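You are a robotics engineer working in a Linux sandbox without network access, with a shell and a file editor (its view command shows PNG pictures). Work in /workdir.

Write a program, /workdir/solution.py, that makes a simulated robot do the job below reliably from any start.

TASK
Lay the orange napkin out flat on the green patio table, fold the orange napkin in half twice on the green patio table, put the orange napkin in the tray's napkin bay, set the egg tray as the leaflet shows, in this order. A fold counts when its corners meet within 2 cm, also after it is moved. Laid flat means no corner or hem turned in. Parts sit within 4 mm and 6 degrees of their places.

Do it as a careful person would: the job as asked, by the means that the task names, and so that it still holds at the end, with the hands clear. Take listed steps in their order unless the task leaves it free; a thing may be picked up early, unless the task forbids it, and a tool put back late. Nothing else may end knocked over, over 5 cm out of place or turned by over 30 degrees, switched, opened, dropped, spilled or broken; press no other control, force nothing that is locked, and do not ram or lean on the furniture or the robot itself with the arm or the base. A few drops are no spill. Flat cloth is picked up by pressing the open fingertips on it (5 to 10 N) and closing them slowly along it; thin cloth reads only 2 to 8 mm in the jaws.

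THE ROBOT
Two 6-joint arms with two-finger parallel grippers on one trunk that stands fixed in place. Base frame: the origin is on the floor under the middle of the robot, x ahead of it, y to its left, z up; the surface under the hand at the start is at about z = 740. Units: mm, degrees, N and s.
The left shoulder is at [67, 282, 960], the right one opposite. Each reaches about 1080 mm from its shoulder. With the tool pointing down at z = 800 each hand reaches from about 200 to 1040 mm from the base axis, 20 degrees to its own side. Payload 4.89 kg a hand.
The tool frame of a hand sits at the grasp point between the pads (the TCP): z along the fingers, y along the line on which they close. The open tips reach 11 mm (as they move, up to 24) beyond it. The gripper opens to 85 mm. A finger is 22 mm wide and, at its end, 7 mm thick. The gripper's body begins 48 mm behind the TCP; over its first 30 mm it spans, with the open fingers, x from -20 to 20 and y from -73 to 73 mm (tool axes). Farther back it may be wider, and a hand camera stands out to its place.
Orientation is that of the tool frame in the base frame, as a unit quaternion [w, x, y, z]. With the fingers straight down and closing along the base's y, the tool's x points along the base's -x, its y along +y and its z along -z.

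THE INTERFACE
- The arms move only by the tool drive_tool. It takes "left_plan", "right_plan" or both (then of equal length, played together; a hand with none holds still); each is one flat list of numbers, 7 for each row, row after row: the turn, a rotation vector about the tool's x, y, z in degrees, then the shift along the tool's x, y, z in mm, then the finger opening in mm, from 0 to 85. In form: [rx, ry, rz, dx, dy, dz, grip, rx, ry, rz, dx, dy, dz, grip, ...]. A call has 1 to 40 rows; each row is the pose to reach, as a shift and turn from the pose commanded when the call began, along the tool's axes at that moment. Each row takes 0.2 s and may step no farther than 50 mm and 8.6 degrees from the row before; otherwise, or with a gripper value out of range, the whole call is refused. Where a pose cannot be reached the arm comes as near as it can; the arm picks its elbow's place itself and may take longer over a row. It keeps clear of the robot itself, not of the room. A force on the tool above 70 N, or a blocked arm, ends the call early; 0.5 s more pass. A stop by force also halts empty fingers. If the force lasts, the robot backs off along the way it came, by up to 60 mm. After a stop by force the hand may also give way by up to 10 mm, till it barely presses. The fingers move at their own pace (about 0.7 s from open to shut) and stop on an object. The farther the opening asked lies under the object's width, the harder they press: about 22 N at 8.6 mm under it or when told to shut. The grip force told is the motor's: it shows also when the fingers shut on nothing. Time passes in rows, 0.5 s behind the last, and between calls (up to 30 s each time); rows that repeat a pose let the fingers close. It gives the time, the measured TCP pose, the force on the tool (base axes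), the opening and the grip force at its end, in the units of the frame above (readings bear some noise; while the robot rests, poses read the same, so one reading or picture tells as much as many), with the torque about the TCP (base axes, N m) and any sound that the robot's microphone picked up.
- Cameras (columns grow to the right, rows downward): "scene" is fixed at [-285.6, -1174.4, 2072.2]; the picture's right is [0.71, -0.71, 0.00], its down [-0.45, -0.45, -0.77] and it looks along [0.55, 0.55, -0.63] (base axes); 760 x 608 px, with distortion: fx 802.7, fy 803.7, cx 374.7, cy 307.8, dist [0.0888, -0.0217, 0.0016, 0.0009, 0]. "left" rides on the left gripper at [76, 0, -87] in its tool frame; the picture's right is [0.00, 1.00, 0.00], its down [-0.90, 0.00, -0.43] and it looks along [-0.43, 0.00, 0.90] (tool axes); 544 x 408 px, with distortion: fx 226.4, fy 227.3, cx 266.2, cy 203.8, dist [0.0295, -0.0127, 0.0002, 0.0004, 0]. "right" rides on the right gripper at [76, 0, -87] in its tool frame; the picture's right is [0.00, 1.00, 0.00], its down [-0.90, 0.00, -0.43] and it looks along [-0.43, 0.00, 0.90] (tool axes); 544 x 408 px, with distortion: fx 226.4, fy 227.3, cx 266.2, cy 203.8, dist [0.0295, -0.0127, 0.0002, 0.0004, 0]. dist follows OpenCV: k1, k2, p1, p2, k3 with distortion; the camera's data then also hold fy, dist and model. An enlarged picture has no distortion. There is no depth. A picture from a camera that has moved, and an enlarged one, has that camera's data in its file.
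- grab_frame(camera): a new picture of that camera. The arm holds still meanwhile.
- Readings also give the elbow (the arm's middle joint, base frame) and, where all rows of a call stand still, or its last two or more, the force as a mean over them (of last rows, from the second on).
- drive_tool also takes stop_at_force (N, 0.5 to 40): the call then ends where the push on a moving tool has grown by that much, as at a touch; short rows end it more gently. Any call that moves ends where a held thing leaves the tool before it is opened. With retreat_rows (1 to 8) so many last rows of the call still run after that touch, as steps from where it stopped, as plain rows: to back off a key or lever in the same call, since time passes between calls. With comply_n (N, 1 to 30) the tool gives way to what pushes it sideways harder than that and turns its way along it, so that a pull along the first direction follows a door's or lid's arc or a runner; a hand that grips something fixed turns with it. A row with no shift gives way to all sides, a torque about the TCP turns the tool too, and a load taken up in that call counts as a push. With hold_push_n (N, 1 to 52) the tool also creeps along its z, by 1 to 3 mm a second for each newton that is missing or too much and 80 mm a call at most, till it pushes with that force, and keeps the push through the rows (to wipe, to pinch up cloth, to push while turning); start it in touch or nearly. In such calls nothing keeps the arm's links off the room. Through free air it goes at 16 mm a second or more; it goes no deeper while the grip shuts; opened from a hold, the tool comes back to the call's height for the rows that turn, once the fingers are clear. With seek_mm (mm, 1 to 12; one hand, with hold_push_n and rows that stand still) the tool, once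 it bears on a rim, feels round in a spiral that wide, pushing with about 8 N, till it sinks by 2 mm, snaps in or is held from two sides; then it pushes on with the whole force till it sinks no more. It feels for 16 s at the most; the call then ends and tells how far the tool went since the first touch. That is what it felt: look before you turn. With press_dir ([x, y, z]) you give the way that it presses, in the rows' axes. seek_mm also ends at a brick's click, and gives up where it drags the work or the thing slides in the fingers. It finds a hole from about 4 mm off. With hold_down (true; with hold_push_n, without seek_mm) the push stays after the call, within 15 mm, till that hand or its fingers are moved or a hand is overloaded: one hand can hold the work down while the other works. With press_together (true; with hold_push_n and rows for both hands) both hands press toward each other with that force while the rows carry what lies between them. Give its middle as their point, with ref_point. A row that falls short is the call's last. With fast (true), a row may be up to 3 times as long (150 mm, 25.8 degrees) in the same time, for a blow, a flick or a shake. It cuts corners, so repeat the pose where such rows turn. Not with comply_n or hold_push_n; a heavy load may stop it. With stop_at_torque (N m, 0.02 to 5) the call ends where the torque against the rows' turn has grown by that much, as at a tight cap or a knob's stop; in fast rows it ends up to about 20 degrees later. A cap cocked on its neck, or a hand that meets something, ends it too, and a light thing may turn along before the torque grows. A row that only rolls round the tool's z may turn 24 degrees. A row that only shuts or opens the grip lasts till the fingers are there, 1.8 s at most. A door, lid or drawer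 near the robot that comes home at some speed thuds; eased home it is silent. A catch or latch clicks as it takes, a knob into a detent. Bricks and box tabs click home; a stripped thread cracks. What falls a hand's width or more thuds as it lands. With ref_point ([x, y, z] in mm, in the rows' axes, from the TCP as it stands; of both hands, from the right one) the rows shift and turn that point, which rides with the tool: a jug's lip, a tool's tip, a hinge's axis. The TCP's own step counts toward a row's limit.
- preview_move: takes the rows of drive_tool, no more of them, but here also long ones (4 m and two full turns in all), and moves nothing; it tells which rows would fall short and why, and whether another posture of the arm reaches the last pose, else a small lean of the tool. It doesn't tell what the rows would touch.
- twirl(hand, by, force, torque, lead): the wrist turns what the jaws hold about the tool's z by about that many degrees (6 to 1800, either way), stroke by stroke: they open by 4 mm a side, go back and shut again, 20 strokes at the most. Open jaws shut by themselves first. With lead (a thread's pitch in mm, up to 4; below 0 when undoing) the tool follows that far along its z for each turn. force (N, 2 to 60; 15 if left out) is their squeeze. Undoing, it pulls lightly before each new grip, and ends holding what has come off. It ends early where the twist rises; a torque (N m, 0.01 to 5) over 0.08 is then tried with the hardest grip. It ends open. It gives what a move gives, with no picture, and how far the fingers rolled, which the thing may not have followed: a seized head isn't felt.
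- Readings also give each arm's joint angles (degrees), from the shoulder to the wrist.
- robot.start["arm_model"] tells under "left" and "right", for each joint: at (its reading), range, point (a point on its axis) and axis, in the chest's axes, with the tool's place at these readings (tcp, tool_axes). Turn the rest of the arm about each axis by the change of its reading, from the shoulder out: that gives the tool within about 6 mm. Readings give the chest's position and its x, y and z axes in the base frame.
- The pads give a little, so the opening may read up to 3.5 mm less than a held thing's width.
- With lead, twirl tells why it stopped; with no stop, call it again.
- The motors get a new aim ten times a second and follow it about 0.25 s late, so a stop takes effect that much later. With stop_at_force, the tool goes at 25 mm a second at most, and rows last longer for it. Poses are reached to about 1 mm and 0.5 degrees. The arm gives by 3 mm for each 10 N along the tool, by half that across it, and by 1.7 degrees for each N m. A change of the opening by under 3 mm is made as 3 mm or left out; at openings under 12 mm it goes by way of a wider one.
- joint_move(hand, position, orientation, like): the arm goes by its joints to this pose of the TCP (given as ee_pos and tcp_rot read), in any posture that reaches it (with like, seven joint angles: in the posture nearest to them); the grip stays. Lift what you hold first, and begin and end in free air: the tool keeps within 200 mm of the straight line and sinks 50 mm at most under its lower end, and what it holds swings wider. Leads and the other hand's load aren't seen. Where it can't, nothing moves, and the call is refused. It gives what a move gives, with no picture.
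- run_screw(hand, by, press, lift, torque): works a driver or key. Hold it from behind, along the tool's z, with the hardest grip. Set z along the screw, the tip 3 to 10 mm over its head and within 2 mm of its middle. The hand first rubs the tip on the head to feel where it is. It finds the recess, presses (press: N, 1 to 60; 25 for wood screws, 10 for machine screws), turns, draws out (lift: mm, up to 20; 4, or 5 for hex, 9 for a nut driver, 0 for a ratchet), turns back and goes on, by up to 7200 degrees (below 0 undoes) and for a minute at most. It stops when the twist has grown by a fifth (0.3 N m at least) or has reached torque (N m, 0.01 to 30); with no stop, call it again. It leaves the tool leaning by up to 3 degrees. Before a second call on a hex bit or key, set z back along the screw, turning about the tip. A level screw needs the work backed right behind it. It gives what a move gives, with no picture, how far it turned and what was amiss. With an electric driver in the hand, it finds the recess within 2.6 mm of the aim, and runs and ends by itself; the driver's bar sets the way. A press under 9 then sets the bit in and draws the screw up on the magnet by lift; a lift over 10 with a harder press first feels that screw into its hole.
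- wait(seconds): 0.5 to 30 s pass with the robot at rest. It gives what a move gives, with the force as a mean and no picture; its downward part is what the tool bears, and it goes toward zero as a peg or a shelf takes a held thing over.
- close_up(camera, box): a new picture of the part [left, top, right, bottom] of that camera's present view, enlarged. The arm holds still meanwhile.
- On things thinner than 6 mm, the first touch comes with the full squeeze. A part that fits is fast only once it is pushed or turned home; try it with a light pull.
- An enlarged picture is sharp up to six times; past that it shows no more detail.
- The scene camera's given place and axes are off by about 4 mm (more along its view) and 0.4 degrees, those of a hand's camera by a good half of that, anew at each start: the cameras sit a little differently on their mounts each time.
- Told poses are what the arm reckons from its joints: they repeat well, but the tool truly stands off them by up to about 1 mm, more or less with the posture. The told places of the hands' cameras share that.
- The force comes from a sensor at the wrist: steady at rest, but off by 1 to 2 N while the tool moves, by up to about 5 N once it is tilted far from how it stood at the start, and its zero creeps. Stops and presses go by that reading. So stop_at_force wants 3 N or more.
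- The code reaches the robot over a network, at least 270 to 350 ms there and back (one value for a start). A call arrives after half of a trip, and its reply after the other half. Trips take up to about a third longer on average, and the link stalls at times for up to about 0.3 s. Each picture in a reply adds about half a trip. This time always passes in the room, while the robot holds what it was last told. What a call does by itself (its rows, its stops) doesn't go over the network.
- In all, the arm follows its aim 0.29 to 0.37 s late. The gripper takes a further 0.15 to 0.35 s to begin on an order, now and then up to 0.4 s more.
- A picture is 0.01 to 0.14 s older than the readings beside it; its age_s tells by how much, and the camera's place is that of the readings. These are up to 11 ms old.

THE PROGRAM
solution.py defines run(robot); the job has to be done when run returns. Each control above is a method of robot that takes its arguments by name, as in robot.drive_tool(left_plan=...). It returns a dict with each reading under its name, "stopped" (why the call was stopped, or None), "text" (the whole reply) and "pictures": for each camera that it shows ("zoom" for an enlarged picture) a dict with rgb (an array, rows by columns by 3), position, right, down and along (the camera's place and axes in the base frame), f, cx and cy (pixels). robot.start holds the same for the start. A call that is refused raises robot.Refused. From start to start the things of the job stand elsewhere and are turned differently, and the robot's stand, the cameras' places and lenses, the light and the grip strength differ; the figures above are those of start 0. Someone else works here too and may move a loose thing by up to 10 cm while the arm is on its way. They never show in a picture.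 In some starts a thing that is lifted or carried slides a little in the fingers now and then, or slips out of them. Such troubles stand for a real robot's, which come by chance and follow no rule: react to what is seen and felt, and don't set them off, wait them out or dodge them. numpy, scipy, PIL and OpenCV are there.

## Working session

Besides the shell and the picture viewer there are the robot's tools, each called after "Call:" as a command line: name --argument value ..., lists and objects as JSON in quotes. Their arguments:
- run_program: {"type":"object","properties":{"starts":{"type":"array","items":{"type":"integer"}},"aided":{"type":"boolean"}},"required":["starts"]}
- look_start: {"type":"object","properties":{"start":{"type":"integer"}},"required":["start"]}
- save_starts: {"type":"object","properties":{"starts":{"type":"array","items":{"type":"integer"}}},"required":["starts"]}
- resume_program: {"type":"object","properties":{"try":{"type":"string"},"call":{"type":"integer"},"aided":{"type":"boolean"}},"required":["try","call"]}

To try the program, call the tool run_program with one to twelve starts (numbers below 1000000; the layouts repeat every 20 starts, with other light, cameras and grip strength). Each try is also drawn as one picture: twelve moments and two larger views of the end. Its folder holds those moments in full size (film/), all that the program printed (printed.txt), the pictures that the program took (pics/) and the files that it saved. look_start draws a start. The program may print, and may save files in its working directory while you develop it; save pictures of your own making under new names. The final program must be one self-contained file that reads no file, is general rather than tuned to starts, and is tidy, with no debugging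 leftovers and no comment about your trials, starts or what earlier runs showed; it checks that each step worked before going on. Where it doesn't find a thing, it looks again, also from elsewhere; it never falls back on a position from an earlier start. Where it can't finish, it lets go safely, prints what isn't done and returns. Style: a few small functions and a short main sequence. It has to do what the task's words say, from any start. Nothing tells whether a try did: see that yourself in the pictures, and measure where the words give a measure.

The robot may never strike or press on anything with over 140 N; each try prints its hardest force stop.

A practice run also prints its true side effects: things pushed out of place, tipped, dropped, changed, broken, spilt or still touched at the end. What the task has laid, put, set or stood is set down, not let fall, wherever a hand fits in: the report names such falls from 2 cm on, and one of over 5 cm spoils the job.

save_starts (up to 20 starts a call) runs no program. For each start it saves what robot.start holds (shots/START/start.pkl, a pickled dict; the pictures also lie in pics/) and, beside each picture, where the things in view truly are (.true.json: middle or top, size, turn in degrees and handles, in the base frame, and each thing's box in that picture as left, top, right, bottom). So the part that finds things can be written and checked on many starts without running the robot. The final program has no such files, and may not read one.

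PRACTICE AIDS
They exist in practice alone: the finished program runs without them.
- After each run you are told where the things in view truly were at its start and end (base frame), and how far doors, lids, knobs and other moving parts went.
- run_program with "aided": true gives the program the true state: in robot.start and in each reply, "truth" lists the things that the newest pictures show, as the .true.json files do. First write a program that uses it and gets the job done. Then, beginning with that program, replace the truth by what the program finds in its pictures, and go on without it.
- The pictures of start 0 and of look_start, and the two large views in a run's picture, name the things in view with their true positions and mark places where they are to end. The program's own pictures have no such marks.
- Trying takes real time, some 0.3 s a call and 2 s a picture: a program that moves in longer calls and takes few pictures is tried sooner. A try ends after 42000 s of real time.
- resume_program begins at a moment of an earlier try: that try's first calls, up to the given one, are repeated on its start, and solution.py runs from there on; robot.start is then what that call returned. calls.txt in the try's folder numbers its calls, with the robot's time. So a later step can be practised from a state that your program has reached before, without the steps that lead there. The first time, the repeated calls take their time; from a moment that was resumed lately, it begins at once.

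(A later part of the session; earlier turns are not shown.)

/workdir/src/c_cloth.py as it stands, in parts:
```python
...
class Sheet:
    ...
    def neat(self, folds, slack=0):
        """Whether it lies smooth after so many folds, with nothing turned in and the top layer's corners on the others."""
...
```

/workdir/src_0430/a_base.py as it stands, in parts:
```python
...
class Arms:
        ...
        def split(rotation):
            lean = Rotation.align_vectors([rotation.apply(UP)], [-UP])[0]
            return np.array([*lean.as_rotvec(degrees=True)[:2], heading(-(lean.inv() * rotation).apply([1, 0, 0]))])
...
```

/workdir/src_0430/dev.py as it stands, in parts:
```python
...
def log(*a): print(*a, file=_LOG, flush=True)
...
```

Call:
run_program --starts '[20,23,24,26,27,28,31,32,34,35,37,39]' --aided true

```text
start 20: the program ran to its end; ended at 1010 s after 388 calls; force stops 0; side effects: none; picture: runs/032_start20/film.png
truly, at the start (base frame, mm): orange napkin middle [758.0, 88.0, 759.0], its own corners [[736.0, 119.0, 741.0], [662.0, 52.0, 741.0], [827.0, 41.0, 743.0], [822.0, 161.0, 741.0]], 24% lying open; green patio table top [830.0, 20.0, 740.0], turned -90.0 degrees; tray's napkin bay top [749.0, 358.0, 746.0], turned -90.0 degrees; egg cup middle [898.0, -261.0, 762.0], turned 42.0 degrees; boiled egg middle [829.0, -152.0, 768.0], turned 159.0 degrees; egg cup middle [566.0, -128.0, 762.0], turned 35.0 degrees; boiled egg middle [707.0, -256.0, 768.0], turned -109.0 degrees; salt pot middle [631.0, -278.0, 767.0], turned 36.0 degrees; pepper pot middle [705.0, -164.0, 767.0], turned -84.0 degrees; honey pot middle [526.0, -371.0, 762.0], turned -28.0 degrees; honey pot lid middle [703.0, -458.0, 756.0], turned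 -135.0 degrees; egg tray middle [688.0, 358.0, 753.0], turned -90.0 degrees; leaflet middle [1067.0, -247.0, 873.0], turned -90.0 degrees
truly, at the end (base frame, mm): orange napkin middle [588.0, 31.0, 742.0], its own corners [[518.0, 174.0, 741.0], [510.0, -122.0, 741.0], [506.0, -120.0, 747.0], [521.0, 173.0, 757.0]], 49% lying open; green patio table top [830.0, 20.0, 740.0], turned -90.0 degrees; tray's napkin bay top [749.0, 358.0, 746.0], turned -90.0 degrees; egg cup middle [898.0, -261.0, 762.0], turned 42.0 degrees; boiled egg middle [906.0, -349.0, 760.0], turned 176.0 degrees; egg cup middle [537.0, -284.0, 762.0], turned 65.0 degrees; boiled egg middle [707.0, -256.0, 768.0], turned -109.0 degrees; salt pot middle [631.0, -278.0, 767.0], turned 36.0 degrees; pepper pot middle [706.0, -355.0, 767.0], turned -83.0 degrees; honey pot middle [526.0, -371.0, 762.0], turned -28.0 degrees; honey pot lid middle [703.0, -458.0, 756.0], turned -135.0 degrees; egg tray middle [688.0, 358.0, 753.0], turned -90.0 degrees; divider board middle [635.0, -713.0, 776.0], turned -90.0 degrees; cane plate middle [548.0, -760.0, 757.0], turned -90.0 degrees
dev time limit

start 23: the program ran to its end; ended at 902 s after 347 calls; force stops 0; side effects: none; picture: runs/032_start23/film.png
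truly, at the start (base frame, mm): orange napkin middle [667.0, 27.0, 759.0], its own corners [[622.0, 51.0, 741.0], [599.0, -39.0, 741.0], [761.0, 25.0, 741.0], [708.0, 131.0, 741.0]], 25% lying open; green patio table top [780.0, 20.0, 740.0], turned -90.0 degrees; tray's napkin bay top [699.0, 358.0, 746.0], turned -90.0 degrees; egg cup middle [776.0, -159.0, 762.0], turned -156.0 degrees; boiled egg middle [587.0, -211.0, 768.0], turned -97.0 degrees; egg cup middle [736.0, -422.0, 762.0], turned -5.0 degrees; boiled egg middle [479.0, -39.0, 768.0], turned 51.0 degrees; salt pot middle [631.0, -318.0, 767.0], turned -140.0 degrees; pepper pot middle [666.0, -482.0, 767.0], turned 159.0 degrees; honey pot middle [549.0, -402.0, 762.0], turned -49.0 degrees; honey pot lid middle [701.0, -177.0, 756.0], turned 167.0 degrees; egg tray middle [638.0, 358.0, 753.0], turned -90.0 degrees; leaflet middle [964.0, -219.0, 873.0], turned -92.0 degrees
truly, at the end (base frame, mm): orange napkin middle [547.0, 209.0, 758.0], its own corners [[476.0, 222.0, 741.0], [540.0, 370.0, 778.0], [555.0, 239.0, 741.0], [487.0, 55.0, 741.0]], 43% lying open; green patio table top [780.0, 20.0, 740.0], turned -90.0 degrees; tray's napkin bay top [699.0, 358.0, 746.0], turned -90.0 degrees; egg cup middle [571.0, -495.0, 762.0], turned 115.0 degrees; boiled egg middle [543.0, -284.0, 768.0], turned -98.0 degrees; egg cup middle [736.0, -422.0, 762.0], turned -5.0 degrees; boiled egg middle [487.0, -354.0, 768.0], turned 51.0 degrees; salt pot middle [631.0, -318.0, 767.0], turned -140.0 degrees; pepper pot middle [666.0, -482.0, 767.0], turned 159.0 degrees; honey pot middle [549.0, -402.0, 762.0], turned -49.0 degrees; honey pot lid middle [808.0, -466.0, 756.0], turned -178.0 degrees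; egg tray middle [638.0, 358.0, 753.0], turned -90.0 degrees; divider board middle [585.0, -713.0, 776.0], turned -90.0 degrees; cane plate middle [498.0, -760.0, 757.0], turned -90.0 degrees
dev time limit

start 24: the program ran to its end; ended at 864 s after 322 calls; force stops 0; side effects: none; picture: runs/032_start24/film.png
truly, at the start (base frame, mm): orange napkin middle [736.0, 103.0, 760.0], its own corners [[697.0, 131.0, 741.0], [689.0, 22.0, 741.0], [846.0, 84.0, 741.0], [802.0, 200.0, 763.0]], 23% lying open; green patio table top [830.0, 70.0, 740.0], turned -90.0 degrees; tray's napkin bay top [749.0, 408.0, 746.0], turned -90.0 degrees; egg cup middle [791.0, -369.0, 762.0], turned 26.0 degrees; boiled egg middle [528.0, 5.0, 768.0], turned 37.0 degrees; egg cup middle [581.0, -87.0, 762.0], turned 81.0 degrees; boiled egg middle [616.0, -278.0, 768.0], turned -91.0 degrees; salt pot middle [692.0, -426.0, 767.0], turned 124.0 degrees; pepper pot middle [661.0, -80.0, 767.0], turned -15.0 degrees; honey pot middle [803.0, -82.0, 762.0], turned 123.0 degrees; honey pot lid middle [531.0, -250.0, 756.0], turned 178.0 degrees; egg tray middle [688.0, 408.0, 753.0], turned -90.0 degrees
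truly, at the end (base frame, mm): orange napkin middle [670.0, 80.0, 743.0], its own corners [[502.0, -63.0, 744.0], [816.0, -65.0, 746.0], [840.0, 188.0, 741.0], [548.0, 245.0, 741.0]], 86% lying open; green patio table top [830.0, 70.0, 740.0], turned -90.0 degrees; tray's napkin bay top [749.0, 408.0, 746.0], turned -90.0 degrees; egg cup middle [791.0, -369.0, 762.0], turned 26.0 degrees; boiled egg middle [538.0, -336.0, 768.0], turned 6.0 degrees; egg cup middle [704.0, -238.0, 762.0], turned 81.0 degrees; boiled egg middle [616.0, -278.0, 768.0], turned -91.0 degrees; salt pot middle [692.0, -426.0, 767.0], turned 124.0 degrees; pepper pot middle [692.0, -336.0, 767.0], turned -2.0 degrees; honey pot middle [901.0, -238.0, 762.0], turned -177.0 degrees; honey pot lid middle [531.0, -250.0, 756.0], turned 178.0 degrees; divider board middle [635.0, -663.0, 776.0], turned -90.0 degrees; egg tray middle [688.0, 408.0, 753.0], turned -90.0 degrees; cane plate middle [548.0, -710.0, 757.0], turned -90.0 degrees; grooved shelf board middle [685.0, -710.0, 776.0], turned -90.0 degrees; divider board middle [635.0, -757.0, 776.0], turned -90.0 degrees
dev time limit

start 26: the program ran to its end; ended at 926 s after 353 calls; force stops 0; side effects: none; picture: runs/032_start26/film.png
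truly, at the start (base frame, mm): orange napkin middle [834.0, -14.0, 760.0], its own corners [[801.0, 9.0, 741.0], [784.0, -101.0, 741.0], [921.0, -27.0, 741.0], [938.0, 55.0, 741.0]], 25% lying open; green patio table top [880.0, -80.0, 740.0], turned -90.0 degrees; tray's napkin bay top [799.0, 258.0, 746.0], turned -90.0 degrees; egg cup middle [704.0, -330.0, 762.0], turned -99.0 degrees; boiled egg middle [809.0, -227.0, 768.0], turned -131.0 degrees; egg cup middle [605.0, -270.0, 762.0], turned 107.0 degrees; boiled egg middle [853.0, -513.0, 768.0], turned -166.0 degrees; salt pot middle [578.0, -551.0, 767.0], turned 155.0 degrees; pepper pot middle [923.0, -189.0, 767.0], turned 147.0 degrees; honey pot middle [767.0, -527.0, 762.0], turned 144.0 degrees; honey pot lid middle [701.0, -237.0, 756.0], turned 3.0 degrees; egg tray middle [738.0, 258.0, 753.0], turned -90.0 degrees
truly, at the end (base frame, mm): orange napkin middle [614.0, -174.0, 744.0], its own corners [[538.0, -250.0, 750.0], [545.0, -243.0, 741.0], [538.0, -244.0, 742.0], [541.0, -251.0, 750.0]], 25% lying open; green patio table top [880.0, -80.0, 740.0], turned -90.0 degrees; tray's napkin bay top [799.0, 258.0, 746.0], turned -90.0 degrees; egg cup middle [701.0, -390.0, 762.0], turned -69.0 degrees; boiled egg middle [673.0, -475.0, 768.0], turned -101.0 degrees; egg cup middle [673.0, -559.0, 762.0], turned 123.0 degrees; boiled egg middle [853.0, -513.0, 768.0], turned -166.0 degrees; salt pot middle [578.0, -551.0, 767.0], turned 155.0 degrees; pepper pot middle [925.0, -559.0, 767.0], turned 146.0 degrees; honey pot middle [767.0, -527.0, 762.0], turned 144.0 degrees; honey pot lid middle [602.0, -390.0, 756.0], turned 3.0 degrees
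dev time limit

start 27: the program ran to its end; ended at 962 s after 356 calls; force stops 0; side effects: none; picture: runs/032_start27/film.png
truly, at the start (base frame, mm): orange napkin middle [709.0, 138.0, 760.0], its own corners [[697.0, 175.0, 741.0], [626.0, 145.0, 741.0], [784.0, 44.0, 741.0], [802.0, 190.0, 750.0]], 23% lying open; green patio table top [780.0, 120.0, 740.0], turned -90.0 degrees; tray's napkin bay top [699.0, 458.0, 746.0], turned -90.0 degrees; egg cup middle [588.0, -198.0, 762.0], turned -80.0 degrees; boiled egg middle [645.0, -96.0, 760.0], turned -86.0 degrees; egg cup middle [624.0, -50.0, 762.0], turned -111.0 degrees; boiled egg middle [532.0, -69.0, 768.0], turned -165.0 degrees; salt pot middle [575.0, -269.0, 767.0], turned 108.0 degrees; pepper pot middle [503.0, -285.0, 767.0], turned -119.0 degrees; honey pot middle [632.0, -333.0, 762.0], turned -160.0 degrees; honey pot lid middle [767.0, -310.0, 756.0], turned 52.0 degrees; egg tray middle [638.0, 458.0, 753.0], turned -90.0 degrees
truly, at the end (base frame, mm): orange napkin middle [526.0, 34.0, 745.0], its own corners [[447.0, -44.0, 741.0], [445.0, -41.0, 745.0], [454.0, -20.0, 748.0], [466.0, -46.0, 741.0]], 26% lying open; green patio table top [780.0, 120.0, 740.0], turned -90.0 degrees; tray's napkin bay top [699.0, 458.0, 746.0], turned -90.0 degrees; egg cup middle [588.0, -198.0, 762.0], turned -80.0 degrees; boiled egg middle [544.0, -368.0, 760.0], turned -176.0 degrees; egg cup middle [656.0, -245.0, 762.0], turned -35.0 degrees; boiled egg middle [501.0, -189.0, 768.0], turned 165.0 degrees; salt pot middle [575.0, -269.0, 767.0], turned 108.0 degrees; pepper pot middle [503.0, -285.0, 767.0], turned -119.0 degrees; honey pot middle [632.0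, -333.0, 762.0], turned -160.0 degrees; honey pot lid middle [767.0, -310.0, 756.0], turned 52.0 degrees; divider board middle [585.0, -613.0, 776.0], turned -90.0 degrees; egg tray middle [638.0, 458.0, 753.0], turned -90.0 degrees; cane plate middle [498.0, -660.0, 757.0], turned -90.0 degrees; grooved shelf board middle [635.0, -660.0, 776.0], turned -90.0 degrees; divider board middle [585.0, -707.0, 776.0], turned -90.0 degrees
dev time limit

start 28: the program ran to its end; ended at 894 s after 335 calls; force stops 0; side effects: none; picture: runs/032_start28/film.png
truly, at the start (base frame, mm): orange napkin middle [702.0, 106.0, 760.0], its own corners [[666.0, 139.0, 741.0], [618.0, 57.0, 742.0], [776.0, 68.0, 741.0], [788.0, 201.0, 741.0]], 27% lying open; green patio table top [780.0, 120.0, 740.0], turned -90.0 degrees; tray's napkin bay top [699.0, 458.0, 746.0], turned -90.0 degrees; egg cup middle [637.0, -420.0, 762.0], turned -152.0 degrees; boiled egg middle [573.0, -244.0, 768.0], turned -92.0 degrees; egg cup middle [583.0, -129.0, 762.0], turned 8.0 degrees; boiled egg middle [611.0, -42.0, 768.0], turned 0.0 degrees; salt pot middle [499.0, -23.0, 767.0], turned -25.0 degrees; pepper pot middle [479.0, -130.0, 767.0], turned -6.0 degrees; honey pot middle [511.0, -296.0, 762.0], turned -95.0 degrees; honey pot lid middle [831.0, -302.0, 756.0], turned -8.0 degrees; egg tray middle [638.0, 458.0, 753.0], turned -90.0 degrees; leaflet middle [994.0, -152.0, 873.0], turned -92.0 degrees; divider board middle [585.0, -613.0, 776.0], turned -90.0 degrees
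truly, at the end (base frame, mm): orange napkin middle [668.0, 133.0, 746.0], its own corners [[692.0, 343.0, 752.0], [683.0, 96.0, 746.0], [699.0, -68.0, 742.0], [517.0, 89.0, 741.0]], 49% lying open; green patio table top [780.0, 120.0, 740.0], turned -90.0 degrees; tray's napkin bay top [699.0, 458.0, 746.0], turned -90.0 degrees; egg cup middle [637.0, -420.0, 762.0], turned -152.0 degrees; boiled egg middle [573.0, -244.0, 768.0], turned -92.0 degrees; egg cup middle [638.0, -186.0, 762.0], turned -8.0 degrees; boiled egg middle [651.0, -284.0, 768.0], turned -15.0 degrees; salt pot middle [736.0, -326.0, 767.0], turned -50.0 degrees; pepper pot middle [483.0, -187.0, 767.0], turned -7.0 degrees; honey pot middle [511.0, -296.0, 762.0], turned -95.0 degrees; honey pot lid middle [831.0, -302.0, 756.0], turned -8.0 degrees; divider board middle [585.0, -613.0, 776.0], turned -90.0 degrees; egg tray middle [638.0, 458.0, 753.0], turned -90.0 degrees; cane plate middle [498.0, -660.0, 757.0], turned -90.0 degrees; grooved shelf board middle [635.0, -660.0, 776.0], turned -90.0 degrees; divider board middle [585.0, -707.0, 776.0], turned -90.0 degrees
dev time limit

start 31: the program ran to its end; ended at 868 s after 311 calls; force stops 1, the hardest at 83 N; side effects: none; picture: runs/032_start31/film.png
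truly, at the start (base frame, mm): orange napkin middle [614.0, 145.0, 758.0], its own corners [[578.0, 171.0, 741.0], [535.0, 85.0, 741.0], [713.0, 121.0, 741.0], [654.0, 255.0, 743.0]], 22% lying open; green patio table top [680.0, 70.0, 740.0], turned -90.0 degrees; tray's napkin bay top [599.0, 408.0, 746.0], turned -90.0 degrees; egg cup middle [400.0, -439.0, 762.0], turned -160.0 degrees; boiled egg middle [626.0, -81.0, 768.0], turned -18.0 degrees; egg cup middle [552.0, -403.0, 762.0], turned 151.0 degrees; boiled egg middle [596.0, -262.0, 768.0], turned -19.0 degrees; salt pot middle [396.0, -318.0, 767.0], turned 178.0 degrees; pepper pot middle [645.0, -345.0, 767.0], turned -6.0 degrees; honey pot middle [434.0, -221.0, 762.0], turned 94.0 degrees; honey pot lid middle [723.0, -441.0, 756.0], turned -70.0 degrees; egg tray middle [538.0, 408.0, 753.0], turned -90.0 degrees; leaflet middle [874.0, -112.0, 873.0], turned -86.0 degrees; divider board middle [485.0, -663.0, 776.0], turned -90.0 degrees
truly, at the end (base frame, mm): orange napkin middle [444.0, 64.0, 742.0], its own corners [[373.0, 220.0, 741.0], [384.0, 222.0, 744.0], [364.0, -89.0, 741.0], [362.0, -85.0, 749.0]], 50% lying open; green patio table top [680.0, 70.0, 740.0], turned -90.0 degrees; tray's napkin bay top [599.0, 408.0, 746.0], turned -90.0 degrees; egg cup middle [400.0, -439.0, 762.0], turned -160.0 degrees; boiled egg middle [511.0, -265.0, 760.0], turned 174.0 degrees; egg cup middle [552.0, -403.0, 762.0], turned 151.0 degrees; boiled egg middle [596.0, -262.0, 768.0], turned -19.0 degrees; salt pot middle [396.0, -318.0, 767.0], turned 178.0 degrees; pepper pot middle [645.0, -345.0, 767.0], turned -6.0 degrees; honey pot middle [434.0, -221.0, 762.0], turned 94.0 degrees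; honey pot lid middle [723.0, -441.0, 756.0], turned -70.0 degrees; egg tray middle [538.0, 408.0, 753.0], turned -90.0 degrees; divider board middle [485.0, -663.0, 776.0], turned -90.0 degrees; grooved shelf board middle [535.0, -710.0, 776.0], turned -90.0 degrees; cane plate middle [398.0, -710.0, 757.0], turned -90.0 degrees; plain shelf board middle [585.0, -710.0, 776.0], turned -90.0 degrees
dev time limit

start 32: the program ran to its end; ended at 910 s after 330 calls; force stops 0; side effects: none; picture: runs/032_start32/film.png
truly, at the start (base frame, mm): orange napkin middle [708.0, 123.0, 759.0], its own corners [[668.0, 151.0, 741.0], [614.0, 88.0, 747.0], [788.0, 81.0, 743.0], [813.0, 217.0, 741.0]], 28% lying open; green patio table top [830.0, 70.0, 740.0], turned -90.0 degrees; tray's napkin bay top [749.0, 408.0, 746.0], turned -90.0 degrees; egg cup middle [883.0, -248.0, 762.0], turned -86.0 degrees; boiled egg middle [693.0, -463.0, 768.0], turned -44.0 degrees; egg cup middle [876.0, -95.0, 762.0], turned 163.0 degrees; boiled egg middle [759.0, -76.0, 768.0], turned -84.0 degrees; salt pot middle [610.0, -71.0, 767.0], turned 27.0 degrees; pepper pot middle [656.0, -297.0, 767.0], turned -106.0 degrees; honey pot middle [582.0, -277.0, 762.0], turned -54.0 degrees; honey pot lid middle [834.0, -365.0, 756.0], turned -165.0 degrees; egg tray middle [688.0, 408.0, 753.0], turned -90.0 degrees
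truly, at the end (base frame, mm): orange napkin middle [582.0, 0.0, 744.0], its own corners [[512.0, -72.0, 741.0], [515.0, -74.0, 741.0], [495.0, -69.0, 753.0], [500.0, -70.0, 751.0]], 27% lying open; green patio table top [830.0, 70.0, 740.0], turned -90.0 degrees; tray's napkin bay top [749.0, 408.0, 746.0], turned -90.0 degrees; egg cup middle [883.0, -248.0, 762.0], turned -86.0 degrees; boiled egg middle [693.0, -463.0, 768.0], turned -44.0 degrees; egg cup middle [724.0, -351.0, 762.0], turned 163.0 degrees; boiled egg middle [709.0, -239.0, 768.0], turned -69.0 degrees; salt pot middle [597.0, -365.0, 767.0], turned 86.0 degrees; pepper pot middle [656.0, -297.0, 767.0], turned -106.0 degrees; honey pot middle [582.0, -277.0, 762.0], turned -54.0 degrees; honey pot lid middle [834.0, -365.0, 756.0], turned -165.0 degrees; divider board middle [635.0, -663.0, 776.0], turned -90.0 degrees; egg tray middle [688.0, 408.0, 753.0], turned -90.0 degrees; cane plate middle [548.0, -710.0, 757.0], turned -90.0 degrees; grooved shelf board middle [685.0, -710.0, 776.0], turned -90.0 degrees; divider board middle [635.0, -757.0, 776.0], turned -90.0 degrees
dev time limit

start 34: the program ran to its end; ended at 896 s after 327 calls; force stops 0; side effects: none; picture: runs/032_start34/film.png
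truly, at the start (base frame, mm): orange napkin middle [737.0, 74.0, 760.0], its own corners [[698.0, 83.0, 741.0], [657.0, 7.0, 747.0], [838.0, 45.0, 741.0], [806.0, 183.0, 741.0]], 28% lying open; green patio table top [830.0, 20.0, 740.0], turned -90.0 degrees; tray's napkin bay top [749.0, 358.0, 746.0], turned -90.0 degrees; egg cup middle [723.0, -135.0, 762.0], turned -6.0 degrees; boiled egg middle [852.0, -178.0, 768.0], turned 89.0 degrees; egg cup middle [554.0, -434.0, 762.0], turned -126.0 degrees; boiled egg middle [741.0, -309.0, 768.0], turned 41.0 degrees; salt pot middle [588.0, -156.0, 767.0], turned 65.0 degrees; pepper pot middle [720.0, -238.0, 767.0], turned -15.0 degrees; honey pot middle [548.0, -303.0, 762.0], turned 158.0 degrees; honey pot lid middle [625.0, -225.0, 756.0], turned 52.0 degrees; egg tray middle [688.0, 358.0, 753.0], turned -90.0 degrees; leaflet middle [1031.0, -260.0, 873.0], turned -85.0 degrees
truly, at the end (base frame, mm): orange napkin middle [608.0, 215.0, 756.0], its own corners [[463.0, 161.0, 733.0], [600.0, 407.0, 787.0], [613.0, 222.0, 741.0], [654.0, 19.0, 745.0]], 61% lying open; green patio table top [830.0, 20.0, 740.0], turned -90.0 degrees; tray's napkin bay top [749.0, 358.0, 746.0], turned -90.0 degrees; egg cup middle [788.0, -431.0, 762.0], turned -36.0 degrees; boiled egg middle [886.0, -389.0, 768.0], turned 59.0 degrees; egg cup middle [554.0, -434.0, 762.0], turned -126.0 degrees; boiled egg middle [741.0, -309.0, 768.0], turned 41.0 degrees; salt pot middle [647.0, -459.0, 767.0], turned 65.0 degrees; pepper pot middle [647.0, -319.0, 767.0], turned 0.0 degrees; honey pot middle [548.0, -303.0, 762.0], turned 158.0 degrees; honey pot lid middle [704.0, -389.0, 756.0], turned -8.0 degrees; egg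 tray middle [688.0, 358.0, 753.0], turned -90.0 degrees; divider board middle [635.0, -713.0, 776.0], turned -90.0 degrees; cane plate middle [548.0, -760.0, 757.0], turned -90.0 degrees
dev time limit

start 35: the program ran to its end; ended at 924 s after 341 calls; force stops 0; side effects: none; picture: runs/032_start35/film.png
truly, at the start (base frame, mm): orange napkin middle [666.0, -14.0, 760.0], its own corners [[644.0, 20.0, 741.0], [566.0, -40.0, 744.0], [734.0, -107.0, 741.0], [784.0, 14.0, 742.0]], 25% lying open; green patio table top [780.0, -30.0, 740.0], turned -90.0 degrees; tray's napkin bay top [699.0, 308.0, 746.0], turned -90.0 degrees; egg cup middle [696.0, -450.0, 762.0], turned 39.0 degrees; boiled egg middle [486.0, -310.0, 768.0], turned 83.0 degrees; egg cup middle [501.0, -234.0, 762.0], turned -178.0 degrees; boiled egg middle [818.0, -223.0, 768.0], turned -53.0 degrees; salt pot middle [560.0, -578.0, 767.0], turned 150.0 degrees; pepper pot middle [469.0, -105.0, 767.0], turned 42.0 degrees; honey pot middle [558.0, -463.0, 762.0], turned 177.0 degrees; honey pot lid middle [830.0, -358.0, 756.0], turned 78.0 degrees; egg tray middle [638.0, 308.0, 753.0], turned -90.0 degrees; leaflet middle [990.0, -307.0, 873.0], turned -95.0 degrees
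truly, at the end (base frame, mm): orange napkin middle [612.0, -8.0, 742.0], its own corners [[750.0, -171.0, 742.0], [749.0, 139.0, 754.0], [466.0, 158.0, 741.0], [455.0, -156.0, 746.0]], 95% lying open; green patio table top [780.0, -30.0, 740.0], turned -90.0 degrees; tray's napkin bay top [699.0, 308.0, 746.0], turned -90.0 degrees; egg cup middle [696.0, -450.0, 762.0], turned 39.0 degrees; boiled egg middle [492.0, -519.0, 768.0], turned 113.0 degrees; egg cup middle [574.0, -337.0, 762.0], turned 137.0 degrees; boiled egg middle [813.0, -463.0, 768.0], turned -53.0 degrees; salt pot middle [560.0, -578.0, 767.0], turned 150.0 degrees; pepper pot middle [491.0, -407.0, 767.0], turned 12.0 degrees; honey pot middle [558.0, -463.0, 762.0], turned 177.0 degrees; honey pot lid middle [830.0, -358.0, 756.0], turned 78.0 degrees; egg tray middle [638.0, 308.0, 753.0], turned -90.0 degrees; divider board middle [585.0, -763.0, 776.0], turned -90.0 degrees
dev time limit

start 37: the program ran to its end; ended at 1021 s after 375 calls; force stops 0; side effects: none; picture: runs/032_start37/film.png
truly, at the start (base frame, mm): orange napkin middle [636.0, 153.0, 759.0], its own corners [[610.0, 189.0, 741.0], [553.0, 126.0, 741.0], [717.0, 112.0, 741.0], [755.0, 203.0, 741.0]], 25% lying open; green patio table top [780.0, 120.0, 740.0], turned -90.0 degrees; tray's napkin bay top [699.0, 458.0, 746.0], turned -90.0 degrees; egg cup middle [626.0, -105.0, 762.0], turned -50.0 degrees; boiled egg middle [821.0, -56.0, 768.0], turned -176.0 degrees; egg cup middle [648.0, -284.0, 762.0], turned 166.0 degrees; boiled egg middle [663.0, -30.0, 768.0], turned -175.0 degrees; salt pot middle [571.0, -293.0, 767.0], turned 39.0 degrees; pepper pot middle [831.0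, -165.0, 767.0], turned 12.0 degrees; honey pot middle [518.0, -84.0, 762.0], turned 71.0 degrees; honey pot lid middle [612.0, -194.0, 756.0], turned -117.0 degrees; egg tray middle [638.0, 458.0, 753.0], turned -90.0 degrees
truly, at the end (base frame, mm): orange napkin middle [617.0, 141.0, 741.0], its own corners [[771.0, 249.0, 752.0], [462.0, 250.0, 747.0], [461.0, -14.0, 741.0], [775.0, -10.0, 742.0]], 90% lying open; green patio table top [780.0, 120.0, 740.0], turned -90.0 degrees; tray's napkin bay top [699.0, 458.0, 746.0], turned -90.0 degrees; egg cup middle [518.0, -190.0, 762.0], turned -79.0 degrees; boiled egg middle [826.0, -301.0, 768.0], turned -177.0 degrees; egg cup middle [648.0, -284.0, 762.0], turned 166.0 degrees; boiled egg middle [728.0, -329.0, 768.0], turned -160.0 degrees; salt pot middle [571.0, -293.0, 767.0], turned 39.0 degrees; pepper pot middle [831.0, -165.0, 767.0], turned 12.0 degrees; honey pot middle [490.0, -330.0, 762.0], turned 146.0 degrees; honey pot lid middle [612.0, -194.0, 756.0], turned -117.0 degrees; divider board middle [585.0, -613.0, 776.0], turned -90.0 degrees; egg tray middle [638.0, 458.0, 753.0], turned -90.0 degrees; cane plate middle [498.0, -660.0, 757.0], turned -90.0 degrees; grooved shelf board middle [635.0, -660.0, 776.0], turned -90.0 degrees; divider board middle [585.0, -707.0, 776.0], turned -90.0 degrees
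dev time limit

start 39: the program ran to its end; ended at 907 s after 345 calls; force stops 0; side effects: none; picture: runs/032_start39/film.png
truly, at the start (base frame, mm): orange napkin middle [598.0, 4.0, 758.0], its own corners [[576.0, 34.0, 741.0], [526.0, -36.0, 741.0], [689.0, -49.0, 741.0], [653.0, 80.0, 749.0]], 20% lying open; green patio table top [730.0, -30.0, 740.0], turned -90.0 degrees; tray's napkin bay top [649.0, 308.0, 746.0], turned -90.0 degrees; egg cup middle [470.0, -184.0, 762.0], turned -168.0 degrees; boiled egg middle [697.0, -178.0, 768.0], turned 21.0 degrees; egg cup middle [601.0, -314.0, 762.0], turned 21.0 degrees; boiled egg middle [754.0, -525.0, 768.0], turned 169.0 degrees; salt pot middle [524.0, -315.0, 767.0], turned 41.0 degrees; pepper pot middle [605.0, -225.0, 767.0], turned 113.0 degrees; honey pot middle [784.0, -333.0, 762.0], turned -180.0 degrees; honey pot lid middle [450.0, -368.0, 756.0], turned 95.0 degrees; egg tray middle [588.0, 308.0, 753.0], turned -90.0 degrees
truly, at the end (base frame, mm): orange napkin middle [577.0, -36.0, 745.0], its own corners [[654.0, -208.0, 741.0], [450.0, -25.0, 741.0], [658.0, 171.0, 741.0], [430.0, -39.0, 741.0]], 50% lying open; green patio table top [730.0, -30.0, 740.0], turned -90.0 degrees; tray's napkin bay top [649.0, 308.0, 746.0], turned -90.0 degrees; egg cup middle [438.0, -452.0, 762.0], turned -139.0 degrees; boiled egg middle [675.0, -466.0, 768.0], turned 111.0 degrees; egg cup middle [601.0, -314.0, 762.0], turned 21.0 degrees; boiled egg middle [754.0, -525.0, 768.0], turned 169.0 degrees; salt pot middle [524.0, -315.0, 767.0], turned 41.0 degrees; pepper pot middle [577.0, -396.0, 767.0], turned 23.0 degrees; honey pot middle [784.0, -333.0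, 762.0], turned -180.0 degrees; honey pot lid middle [450.0, -368.0, 756.0], turned 95.0 degrees; egg tray middle [588.0, 308.0, 753.0], turned -90.0 degrees; divider board middle [535.0, -763.0, 776.0], turned -90.0 degrees
dev time limit
```

```bash
cd /workdir && cat > dec3.py <<'E'
#!/usr/bin/env python
"""per neat() check: stage, corner offsets, measures"""
import sys,re,ast,numpy as np
s=lambda v:','.join(map(str,v))
for run in [a for a in sys.argv[1:] if a[0]!='-']:
    L=open(f'/workdir/runs/{run}/log.txt').read().split('\n'); print('==',run); flat=None; steps=[]; lastn=None
    for i,l in enumerate(L):
        m=re.match(r'#(\d+) (\S+)',l)
        if not m: continue
        if ' t=' in l and m[2] in('lay_tail','lay_across','swing','slip_off','second_fold','stroke','carry_to_bay') and (not steps or steps[-1]!=m[2][:7]): steps.append(m[2][:7])
        if 'STOP' in l and 'touch' not in l: steps.append('STOP'+m[1]+('(left)' if 'left the tool' in l else '('+re.sub(r'.*?(\d+ N).*',r'\1',l.split('STOP')[1])[:30]+')'))
        k=re.search(r'close_up (\[\[.*\]\]) (\S+) (\S+)',l)
        if k and m[2] in('see_napkin','see_bay'):
            c=np.array(ast.literal_eval(k[1]),int); op=float(k[2])
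            if op>.85: flat=c
            nt=[x for x in L[i+1:i+4] if x.startswith('   neat')]
            if not nt and '-a' not in sys.argv: continue
            sh=L[i+1].replace(', ',',').split('turn')[0].strip() if L[i+1].startswith('   sheet') else ''; txt=''
            if flat is not None and op<.85 and not {'lay_tai','lay_acr'}&set(steps):
                o=sorted(range(4),key=lambda j:flat[j,0]); n=sorted(o[:2],key=lambda j:flat[j,1]); f=sorted(o[2:],key=lambda j:flat[j,1])
                L1,L2,L3,L4=c[n[0]],c[f[0]],c[f[1]],c[n[1]]
                txt=f'R({s(L2-L1)}) L({s(L3-L4)})' if op>.4 else f'L2({s(L2-L1)}) L3({s(L3-L1)}) L4({s(L4-L1)}) max {max(np.linalg.norm((a-b)[:2]) for a in c for b in c):.0f}/{max(np.linalg.norm(a-b) for a in c for b in c):.0f}'
            elif op>=.85: txt='z'+s(c[:,2]-741)
            n=nt[0].replace(', ',',').strip() if nt else ''
            n=re.sub(r'sc \[(.*)\]',lambda q:'sc%d'%min(map(int,q[1].split(','))),n).replace('neat ','N').replace('dent ','d').replace('short ','').replace('],[',' ').replace('[[','(').replace(']]',')')
            cnt={}
            for x in steps: cnt[x]=cnt.get(x,0)+1
            print(' ',m[1],'+'.join(k[:7] if k[:4]!='STOP' else k for k in cnt if k!='stroke' or len(cnt)==1),op,txt,'|',re.sub(r' area \S+','',sh).replace('sheet ','').replace('gap ','g').replace('blunt ','b'),n)
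            steps=[]
E
chmod +x dec3.py; ./dec3.py 032_start20 032_start23 032_start24 032_start26 032_start27 032_start28
```

```text
== 032_start20
  123 lay_tai+lay_acr 0.9 z12,10,9,0 | [319,321] g31 b[1,8,1,7] N0 d25 (-4,-3 5,2 2,-1 0,-16) sc19
  147 stroke 0.89 z17,9,0,0 | [315,321] g34 b[6,4,1,4] N0 d14 (-7,-2 0,1 3,0 12,-13) sc25
  175 lay_acr 0.91 z1,0,4,4 | [318,320] g23 b[3,5,5,2] N0 d23 (3,0 3,0 -4,-7 14,6) sc27
  203 lay_acr 0.97 z0,10,0,0 | [319,321] g9 b[7,2,1,4] N0 d7 (-1,-2 -4,4 0,0 0,-1) sc33
  234 swing+slip_of 0.51 R(4,-2,3) L(1,-3,4) | [161,324] g9 b[6,2,3,2] N1 d4 (8,-1 1,4) sc32
  250 second_ 0.51 R(4,-2,4) L(-2,-4,2) | [161,324] g9 b[6,3,2,2] N1 d4 (7,0 1,4) sc32
  267 second_ 0.5 R(4,-2,4) L(1,0,2) | [161,324] g9 b[6,4,3,2] N1 d3 (7,0 2,4) sc32
  304 second_+swing+slip_of 0.26 L2(3,-1,0) L3(-10,0,4) L4(-13,-6,11) max 17/20 | [174,165] g17 b[5,2,17,3] N2 d8 (-2,4) sc31
  349 lay_tai+lay_acr 0.97 z0,0,6,3 | [321,320] g12 b[7,3,3,7] N0 d6 (4,-1 4,2 -9,-4 -2,2) sc32
  380 swing+slip_of 0.5 R(-4,2,4) L(-3,-7,3) | [161,321] g7 b[3,6,2,5] N1 d5 (-4,-2 -3,4) sc32
== 032_start23
  99 lay_tai+lay_acr 0.9 z10,0,0,1 | [317,311] g38 b[2,7,1,33] N0 d6 (-3,2 5,-1 1,4 -19,-7) sc26
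  127 lay_acr 0.98 z0,0,10,11 | [317,320] g4 b[2,3,1,1] N0 d5 (2,5 2,-2 -5,4 -5,-2) sc32
  158 swing+slip_of 0.51 R(-6,-5,1) L(-18,-5,0) | [164,323] g9 b[3,6,4,2] N1 d6 (-9,4 -7,2) sc31
  196 second_+swing+slip_of 0.26 L2(-10,-5,0) L3(-20,-4,5) L4(3,1,19) max 24/27 | [180,160] g17 b[1,4,5,10] N2 d13 (-6,-3) sc31
  267 lay_tai+lay_acr 0.97 z8,14,1,0 | [319,317] g12 b[6,6,3,5] N0 d9 (-5,3 -4,-1 1,2 0,-3) sc32
  298 swing+slip_of 0.5 R(0,0,1) L(-2,4,0) | [159,320] g15 b[5,5,3,9] N1 d3 (0,5 1,-3) sc31
  335 second_+swing+slip_of 0.27 L2(-1,2,0) L3(-8,-13,10) L4(46,76,1) max 104/104 | [164,167] g22 b[2,2,18,3] N2 d7 (1,4) sc25
== 032_start24
  166 lay_tai+lay_acr+STOP123(left) 0.97 z10,7,14,12 | [320,318] g8 b[2,3,2,6] N0 d3 (4,5 6,-1 -5,4 -9,-10) sc33
  199 lay_acr+STOP173(left) 0.99 z0,3,0,0 | [319,321] g6 b[3,1,5,5] N0 d4 (-4,5 -5,-5 4,3 2,0) sc33
  230 swing+slip_of 0.52 R(2,1,13) L(3,-3,8) | [160,322] g4 b[1,1,2,1] N1 d3 (2,5 5,-1) sc32
  267 second_+swing+slip_of 0.28 L2(-2,-1,1) L3(-16,-11,2) L4(-21,-8,10) max 22/25 | [180,174] g23 b[3,6,23,6] N2 d10 (-1,-3) sc33
  316 lay_tai+lay_acr 0.86 z3,5,0,0 | [322,313] g26 b[3,7,9,4] N0 d24 (5,2 12,-4 -6,10 19,-11) sc30
== 032_start26
  111 lay_tai+lay_acr 0.98 z0,1,8,3 | [318,314] g8 b[3,2,1,7] N0 d6 (3,-3 4,3 -5,-3 -4,1) sc32
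  142 swing+slip_of 0.5 R(-10,7,-2) L(1,0,10) | [161,321] g8 b[7,4,3,3] N1 d6 (-5,2 -7,0) sc32
  179 second_+swing+slip_of 0.27 L2(-12,6,0) L3(-30,1,3) L4(-28,7,10) max 30/31 | [177,165] g19 b[6,3,19,4] N2 d10 (3,13) sc32
  232 lay_tai+lay_acr 0.9 z5,0,6,0 | [313,316] g25 b[6,5,9,14] N0 d22 (-1,-4 2,2 -3,-3 -18,-1) sc29
  260 lay_acr 0.99 z1,4,0,11 | [316,318] g8 b[4,5,4,2] N0 d5 (2,-2 1,2 -6,-5 -4,3) sc32
  291 swing+slip_of 0.5 R(-4,0,10) L(2,-1,1) | [159,320] g5 b[1,4,1,2] N1 d5 (-6,-3 -3,5) sc32
  308 second_ 0.49 R(-4,0,10) L(-2,1,1) | [161,320] g8 b[2,3,1,2] N1 d5 (-7,-2 -2,4) sc32
  346 second_+swing+slip_of 0.26 L2(-7,-1,1) L3(-3,-8,10) L4(-6,-6,10) max 9/13 | [159,161] g14 b[3,2,12,2] N2 d5 (3,4) sc27
== 032_start27
  112 lay_tai+lay_acr 0.99 z0,0,10,11 | [316,317] g8 b[4,1,1,1] N0 d3 (1,0 2,-5 -7,3 -7,-2) sc33
  130 stroke 0.96 z0,0,12,12 | [312,317] g11 b[4,2,1,1] N0 d5 (1,-1 2,-5 -9,4 -16,-4) sc33
  161 swing+slip_of 0.52 R(-21,5,0) L(-14,3,0) | [162,318] g8 b[5,3,2,2] N1 d5 (-10,8 -15,-5) sc32
  259 lay_tai+lay_acr 0.96 z2,0,0,0 | [316,315] g14 b[4,2,2,11] N0 d8 (-5,-2 -4,-1 1,1 2,-2) sc31
  290 swing+slip_of 0.5 R(-18,4,0) L(-8,-8,8) | [163,319] g12 b[7,6,3,3] N1 d7 (-2,2 1,1) sc29
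  309 second_ 0.49 R(-18,4,0) L(-6,-3,10) | [163,320] g13 b[7,3,2,4] N1 d7 (-3,1 0,-1) sc30
  325 second_ 0.49 R(-18,4,0) L(-6,-5,11) | [164,320] g19 b[7,7,3,5] N1 d8 (-3,1 1,1) sc29
== 032_start28
  122 lay_tai+lay_acr 0.97 z4,0,0,10 | [320,319] g8 b[3,1,2,2] N0 d9 (-5,3 -4,-3 2,2 1,-1) sc33
  153 swing+slip_of 0.5 R(-17,7,0) L(-12,-6,0) | [163,324] g13 b[9,5,3,4] N1 d12 (0,3 -1,1) sc31
  229 lay_tai+lay_acr 0.96 z8,0,0,10 | [319,318] g9 b[5,2,2,0] N0 d9 (-2,2 -5,-3 -1,0 0,-2) sc33
  260 swing+slip_of 0.49 R(-17,6,0) L(-1,4,1) | [161,323] g9 b[9,3,3,3] N1 d9 (-3,5 -2,-3) sc31
  298 second_+STOP274(left)+swing+slip_of 0.28 L2(-17,4,0) L3(-35,-4,4) L4(-28,-3,9) max 35/35 | [180,165] g21 b[3,4,21,3] N2 d8 (1,0) sc29
```

```bash
cd /workdir && ./dec3.py 032_start31 032_start32 032_start34 032_start35 032_start37 032_start39 2>&1 | tail -80; ls runs | tail -15
```

```text
== 032_start31
  95 STOP20(left)+lay_tai+lay_acr 0.92 z0,11,11,15 | [319,315] g23 b[3,4,4,6] N0 d21 (5,-2 6,3 -7,1 -5,1) sc25
  117 lay_acr 0.99 z10,2,0,0 | [315,317] g6 b[3,3,5,1] N0 d6 (-5,-1 -1,-2 1,-3 -3,4) sc33
  148 swing+slip_of 0.49 R(0,3,8) L(-2,-3,0) | [159,319] g6 b[3,5,1,3] N1 d3 (3,-2 0,2) sc32
  185 second_+STOP153(83 N)+swing+slip_of 0.27 L2(1,0,5) L3(-11,4,6) L4(-6,-5,14) max 13/16 | [170,165] g19 b[4,2,19,3] N2 d8 (1,3) sc31
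  266 lay_tai+lay_acr 0.98 z6,5,0,0 | [319,316] g7 b[3,5,6,4] N0 d5 (-4,-6 1,3 2,-2 1,1) sc33
  297 swing+slip_of 0.5 R(-3,3,9) L(-9,-1,-5) | [162,324] g9 b[3,6,3,3] N1 d5 (2,-2 -1,3) sc33
== 032_start32
  186 lay_tai+STOP50(left)+lay_acr 0.95 z0,9,8,0 | [313,316] g18 b[2,18,1,2] N0 d4 (-4,4 0,-6 -5,0 -4,-2) sc30
  214 lay_acr 0.99 z9,0,0,14 | [315,318] g11 b[4,3,1,9] N0 d5 (-4,2 -5,-3 0,2 2,-2) sc32
  245 swing+slip_of 0.5 R(-2,3,-1) L(2,-8,1) | [158,322] g8 b[3,3,5,2] N1 d4 (-1,5 2,-3) sc32
  261 second_ 0.5 R(-2,3,-1) L(3,-2,1) | [160,322] g10 b[3,3,6,2] N1 d4 (-2,5 3,-2) sc31
  277 second_ 0.5 R(-2,3,-1) L(2,-9,1) | [159,323] g8 b[2,3,5,2] N1 d4 (0,5 3,-2) sc32
  294 second_ 0.5 R(-2,3,-1) L(2,-1,1) | [159,323] g9 b[3,4,5,2] N1 d4 (-1,5 3,-3) sc32
== 032_start34
  146 lay_tai+lay_acr 0.96 z7,1,11,6 | [317,316] g15 b[2,3,7,6] N0 d6 (0,-1 3,4 -13,-4 -2,2) sc32
  168 lay_acr 0.99 z0,10,0,0 | [318,318] g7 b[2,5,2,3] N0 d3 (-4,-2 -2,2 0,-1 0,1) sc32
  199 swing+slip_of 0.53 R(-23,8,1) L(-27,-1,7) | [171,321] g12 b[8,1,3,3] N1 d7 (-1,0 0,3) sc32
  248 lay_tai+lay_acr 0.97 z9,0,4,6 | [320,317] g17 b[6,4,2,10] N0 d6 (1,2 -1,-3 0,1 -6,-5) sc32
  279 swing+slip_of 0.51 R(-10,5,-5) L(2,-1,11) | [161,318] g8 b[7,2,5,2] N1 d5 (-1,6 1,-4) sc33
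  316 second_+swing+slip_of 0.26 L2(-11,4,-4) L3(-15,-23,-4) L4(-18,65,-1) max 88/88 | [170,176] g29 b[5,4,3,4] N2 d16 (5,8) sc7
== 032_start35
  137 lay_tai+lay_acr 0.98 z10,0,0,4 | [317,315] g6 b[6,1,2,4] N0 d5 (-2,0 -4,-2 1,3 2,-4) sc32
  168 swing+slip_of 0.51 R(8,-2,0) L(2,0,1) | [158,320] g7 b[6,2,3,2] N1 d3 (7,3 2,-3) sc32
  205 second_+swing+slip_of 0.27 L2(7,-3,0) L3(-14,-9,0) L4(-17,-6,4) max 24/25 | [174,164] g19 b[8,2,16,3] N2 d8 (-4,4) sc32
  290 lay_tai+lay_acr 0.94 z8,0,1,2 | [318,311] g18 b[3,3,7,4] N0 d9 (4,0 4,-4 -6,5 -8,-10) sc28
  312 lay_acr 0.99 z1,11,0,5 | [316,317] g10 b[3,3,2,1] N0 d4 (-2,2 -3,-2 1,0 -3,-2) sc31
  332 swing 0.98 z0,13,0,5 | [316,316] g12 b[3,3,4,3] N0 d5 (-2,1 -5,-3 1,3 -3,-6) sc31
== 032_start37
  102 lay_tai+lay_acr 0.91 z2,0,9,3 | [320,291] g4 b[1,2,2,3] N0 d4 (3,-3 4,15 -4,0 -2,16) sc33
  124 lay_acr 0.91 z10,1,0,0 | [318,292] g7 b[2,1,4,1] N0 d5 (-4,-1 -2,18 3,-4 1,19) sc31
  156 lay_acr 0.91 z0,0,8,4 | [318,304] g15 b[2,4,2,11] N0 d12 (4,-2 2,17 -4,-1 -6,-10) sc31
  184 lay_acr 0.9 z11,12,0,0 | [317,293] g8 b[1,1,5,1] N0 d8 (-4,-1 0,15 3,-2 -2,17) sc31
  223 lay_tai+lay_acr 0.9 z0,0,9,6 | [318,292] g5 b[3,3,2,3] N0 d5 (4,-3 2,16 -5,-1 -3,17) sc31
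  251 lay_acr 0.89 z13,6,0,0 | [317,292] g14 b[2,2,4,6] N0 d5 (-4,-2 -2,17 2,-4 -5,17) sc30
  279 lay_acr 0.89 z0,6,8,3 | [318,291] g9 b[2,2,2,2] N0 d6 (3,-2 2,10 -3,-2 -3,17) sc30
  307 lay_acr 0.89 z13,3,0,0 | [316,289] g6 b[3,2,5,0] N0 d28 (-5,-3 -4,18 3,-4 0,16) sc17
  346 lay_tai+lay_acr 0.9 z0,2,9,5 | [318,292] g4 b[3,3,2,3] N0 d6 (5,-3 2,16 -5,-2 -2,15) sc32
  374 lay_acr 0.9 z11,6,0,1 | [316,292] g4 b[2,3,4,1] N0 d11 (-4,-1 -3,18 2,-3 0,18) sc30
== 032_start39
  103 lay_tai+lay_acr 0.9 z0,9,4,0 | [313,312] g42 b[4,4,6,12] N0 d8 (2,1 4,-1 -2,-3 -9,-10) sc29
  131 lay_acr 0.97 z6,0,7,10 | [323,319] g42 b[4,1,4,3] N0 d29 (-3,4 -2,-3 2,1 3,-1) sc32
  153 lay_acr 0.97 z0,10,0,0 | [313,316] g9 b[3,3,3,3] N0 d6 (2,2 1,1 -6,1 -7,-6) sc29
  184 swing+slip_of 0.53 R(0,19,19) L(-18,1,3) | [168,319] g22 b[22,3,3,3] N1 d4 (-4,3 -9,-2) sc31
  223 lay_tai+lay_acr 0.98 z6,6,7,5 | [318,315] g10 b[7,5,1,6] N0 d5 (4,-5 2,3 -3,-4 -5,3) sc32
  254 swing+slip_of 0.5 R(-10,5,-3) L(-3,1,2) | [162,320] g8 b[7,3,3,2] N1 d7 (-5,1 -2,2) sc33
  270 second_ 0.49 R(-10,5,-3) L(-2,1,4) | [162,320] g8 b[7,1,4,3] N1 d6 (-5,1 -3,2) sc32
  309 second_+swing+slip_of 0.26 L2(-9,5,-1) L3(-15,-4,3) L4(-13,1,10) max 16/16 | [164,162] g16 b[4,3,12,3] N2 d7 (3,10) sc31
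031_start7
031_start8
031_start9
032_start20
032_start23
032_start24
032_start26
032_start27
032_start28
032_start31
032_start32
032_start34
032_start35
032_start37
032_start39
```

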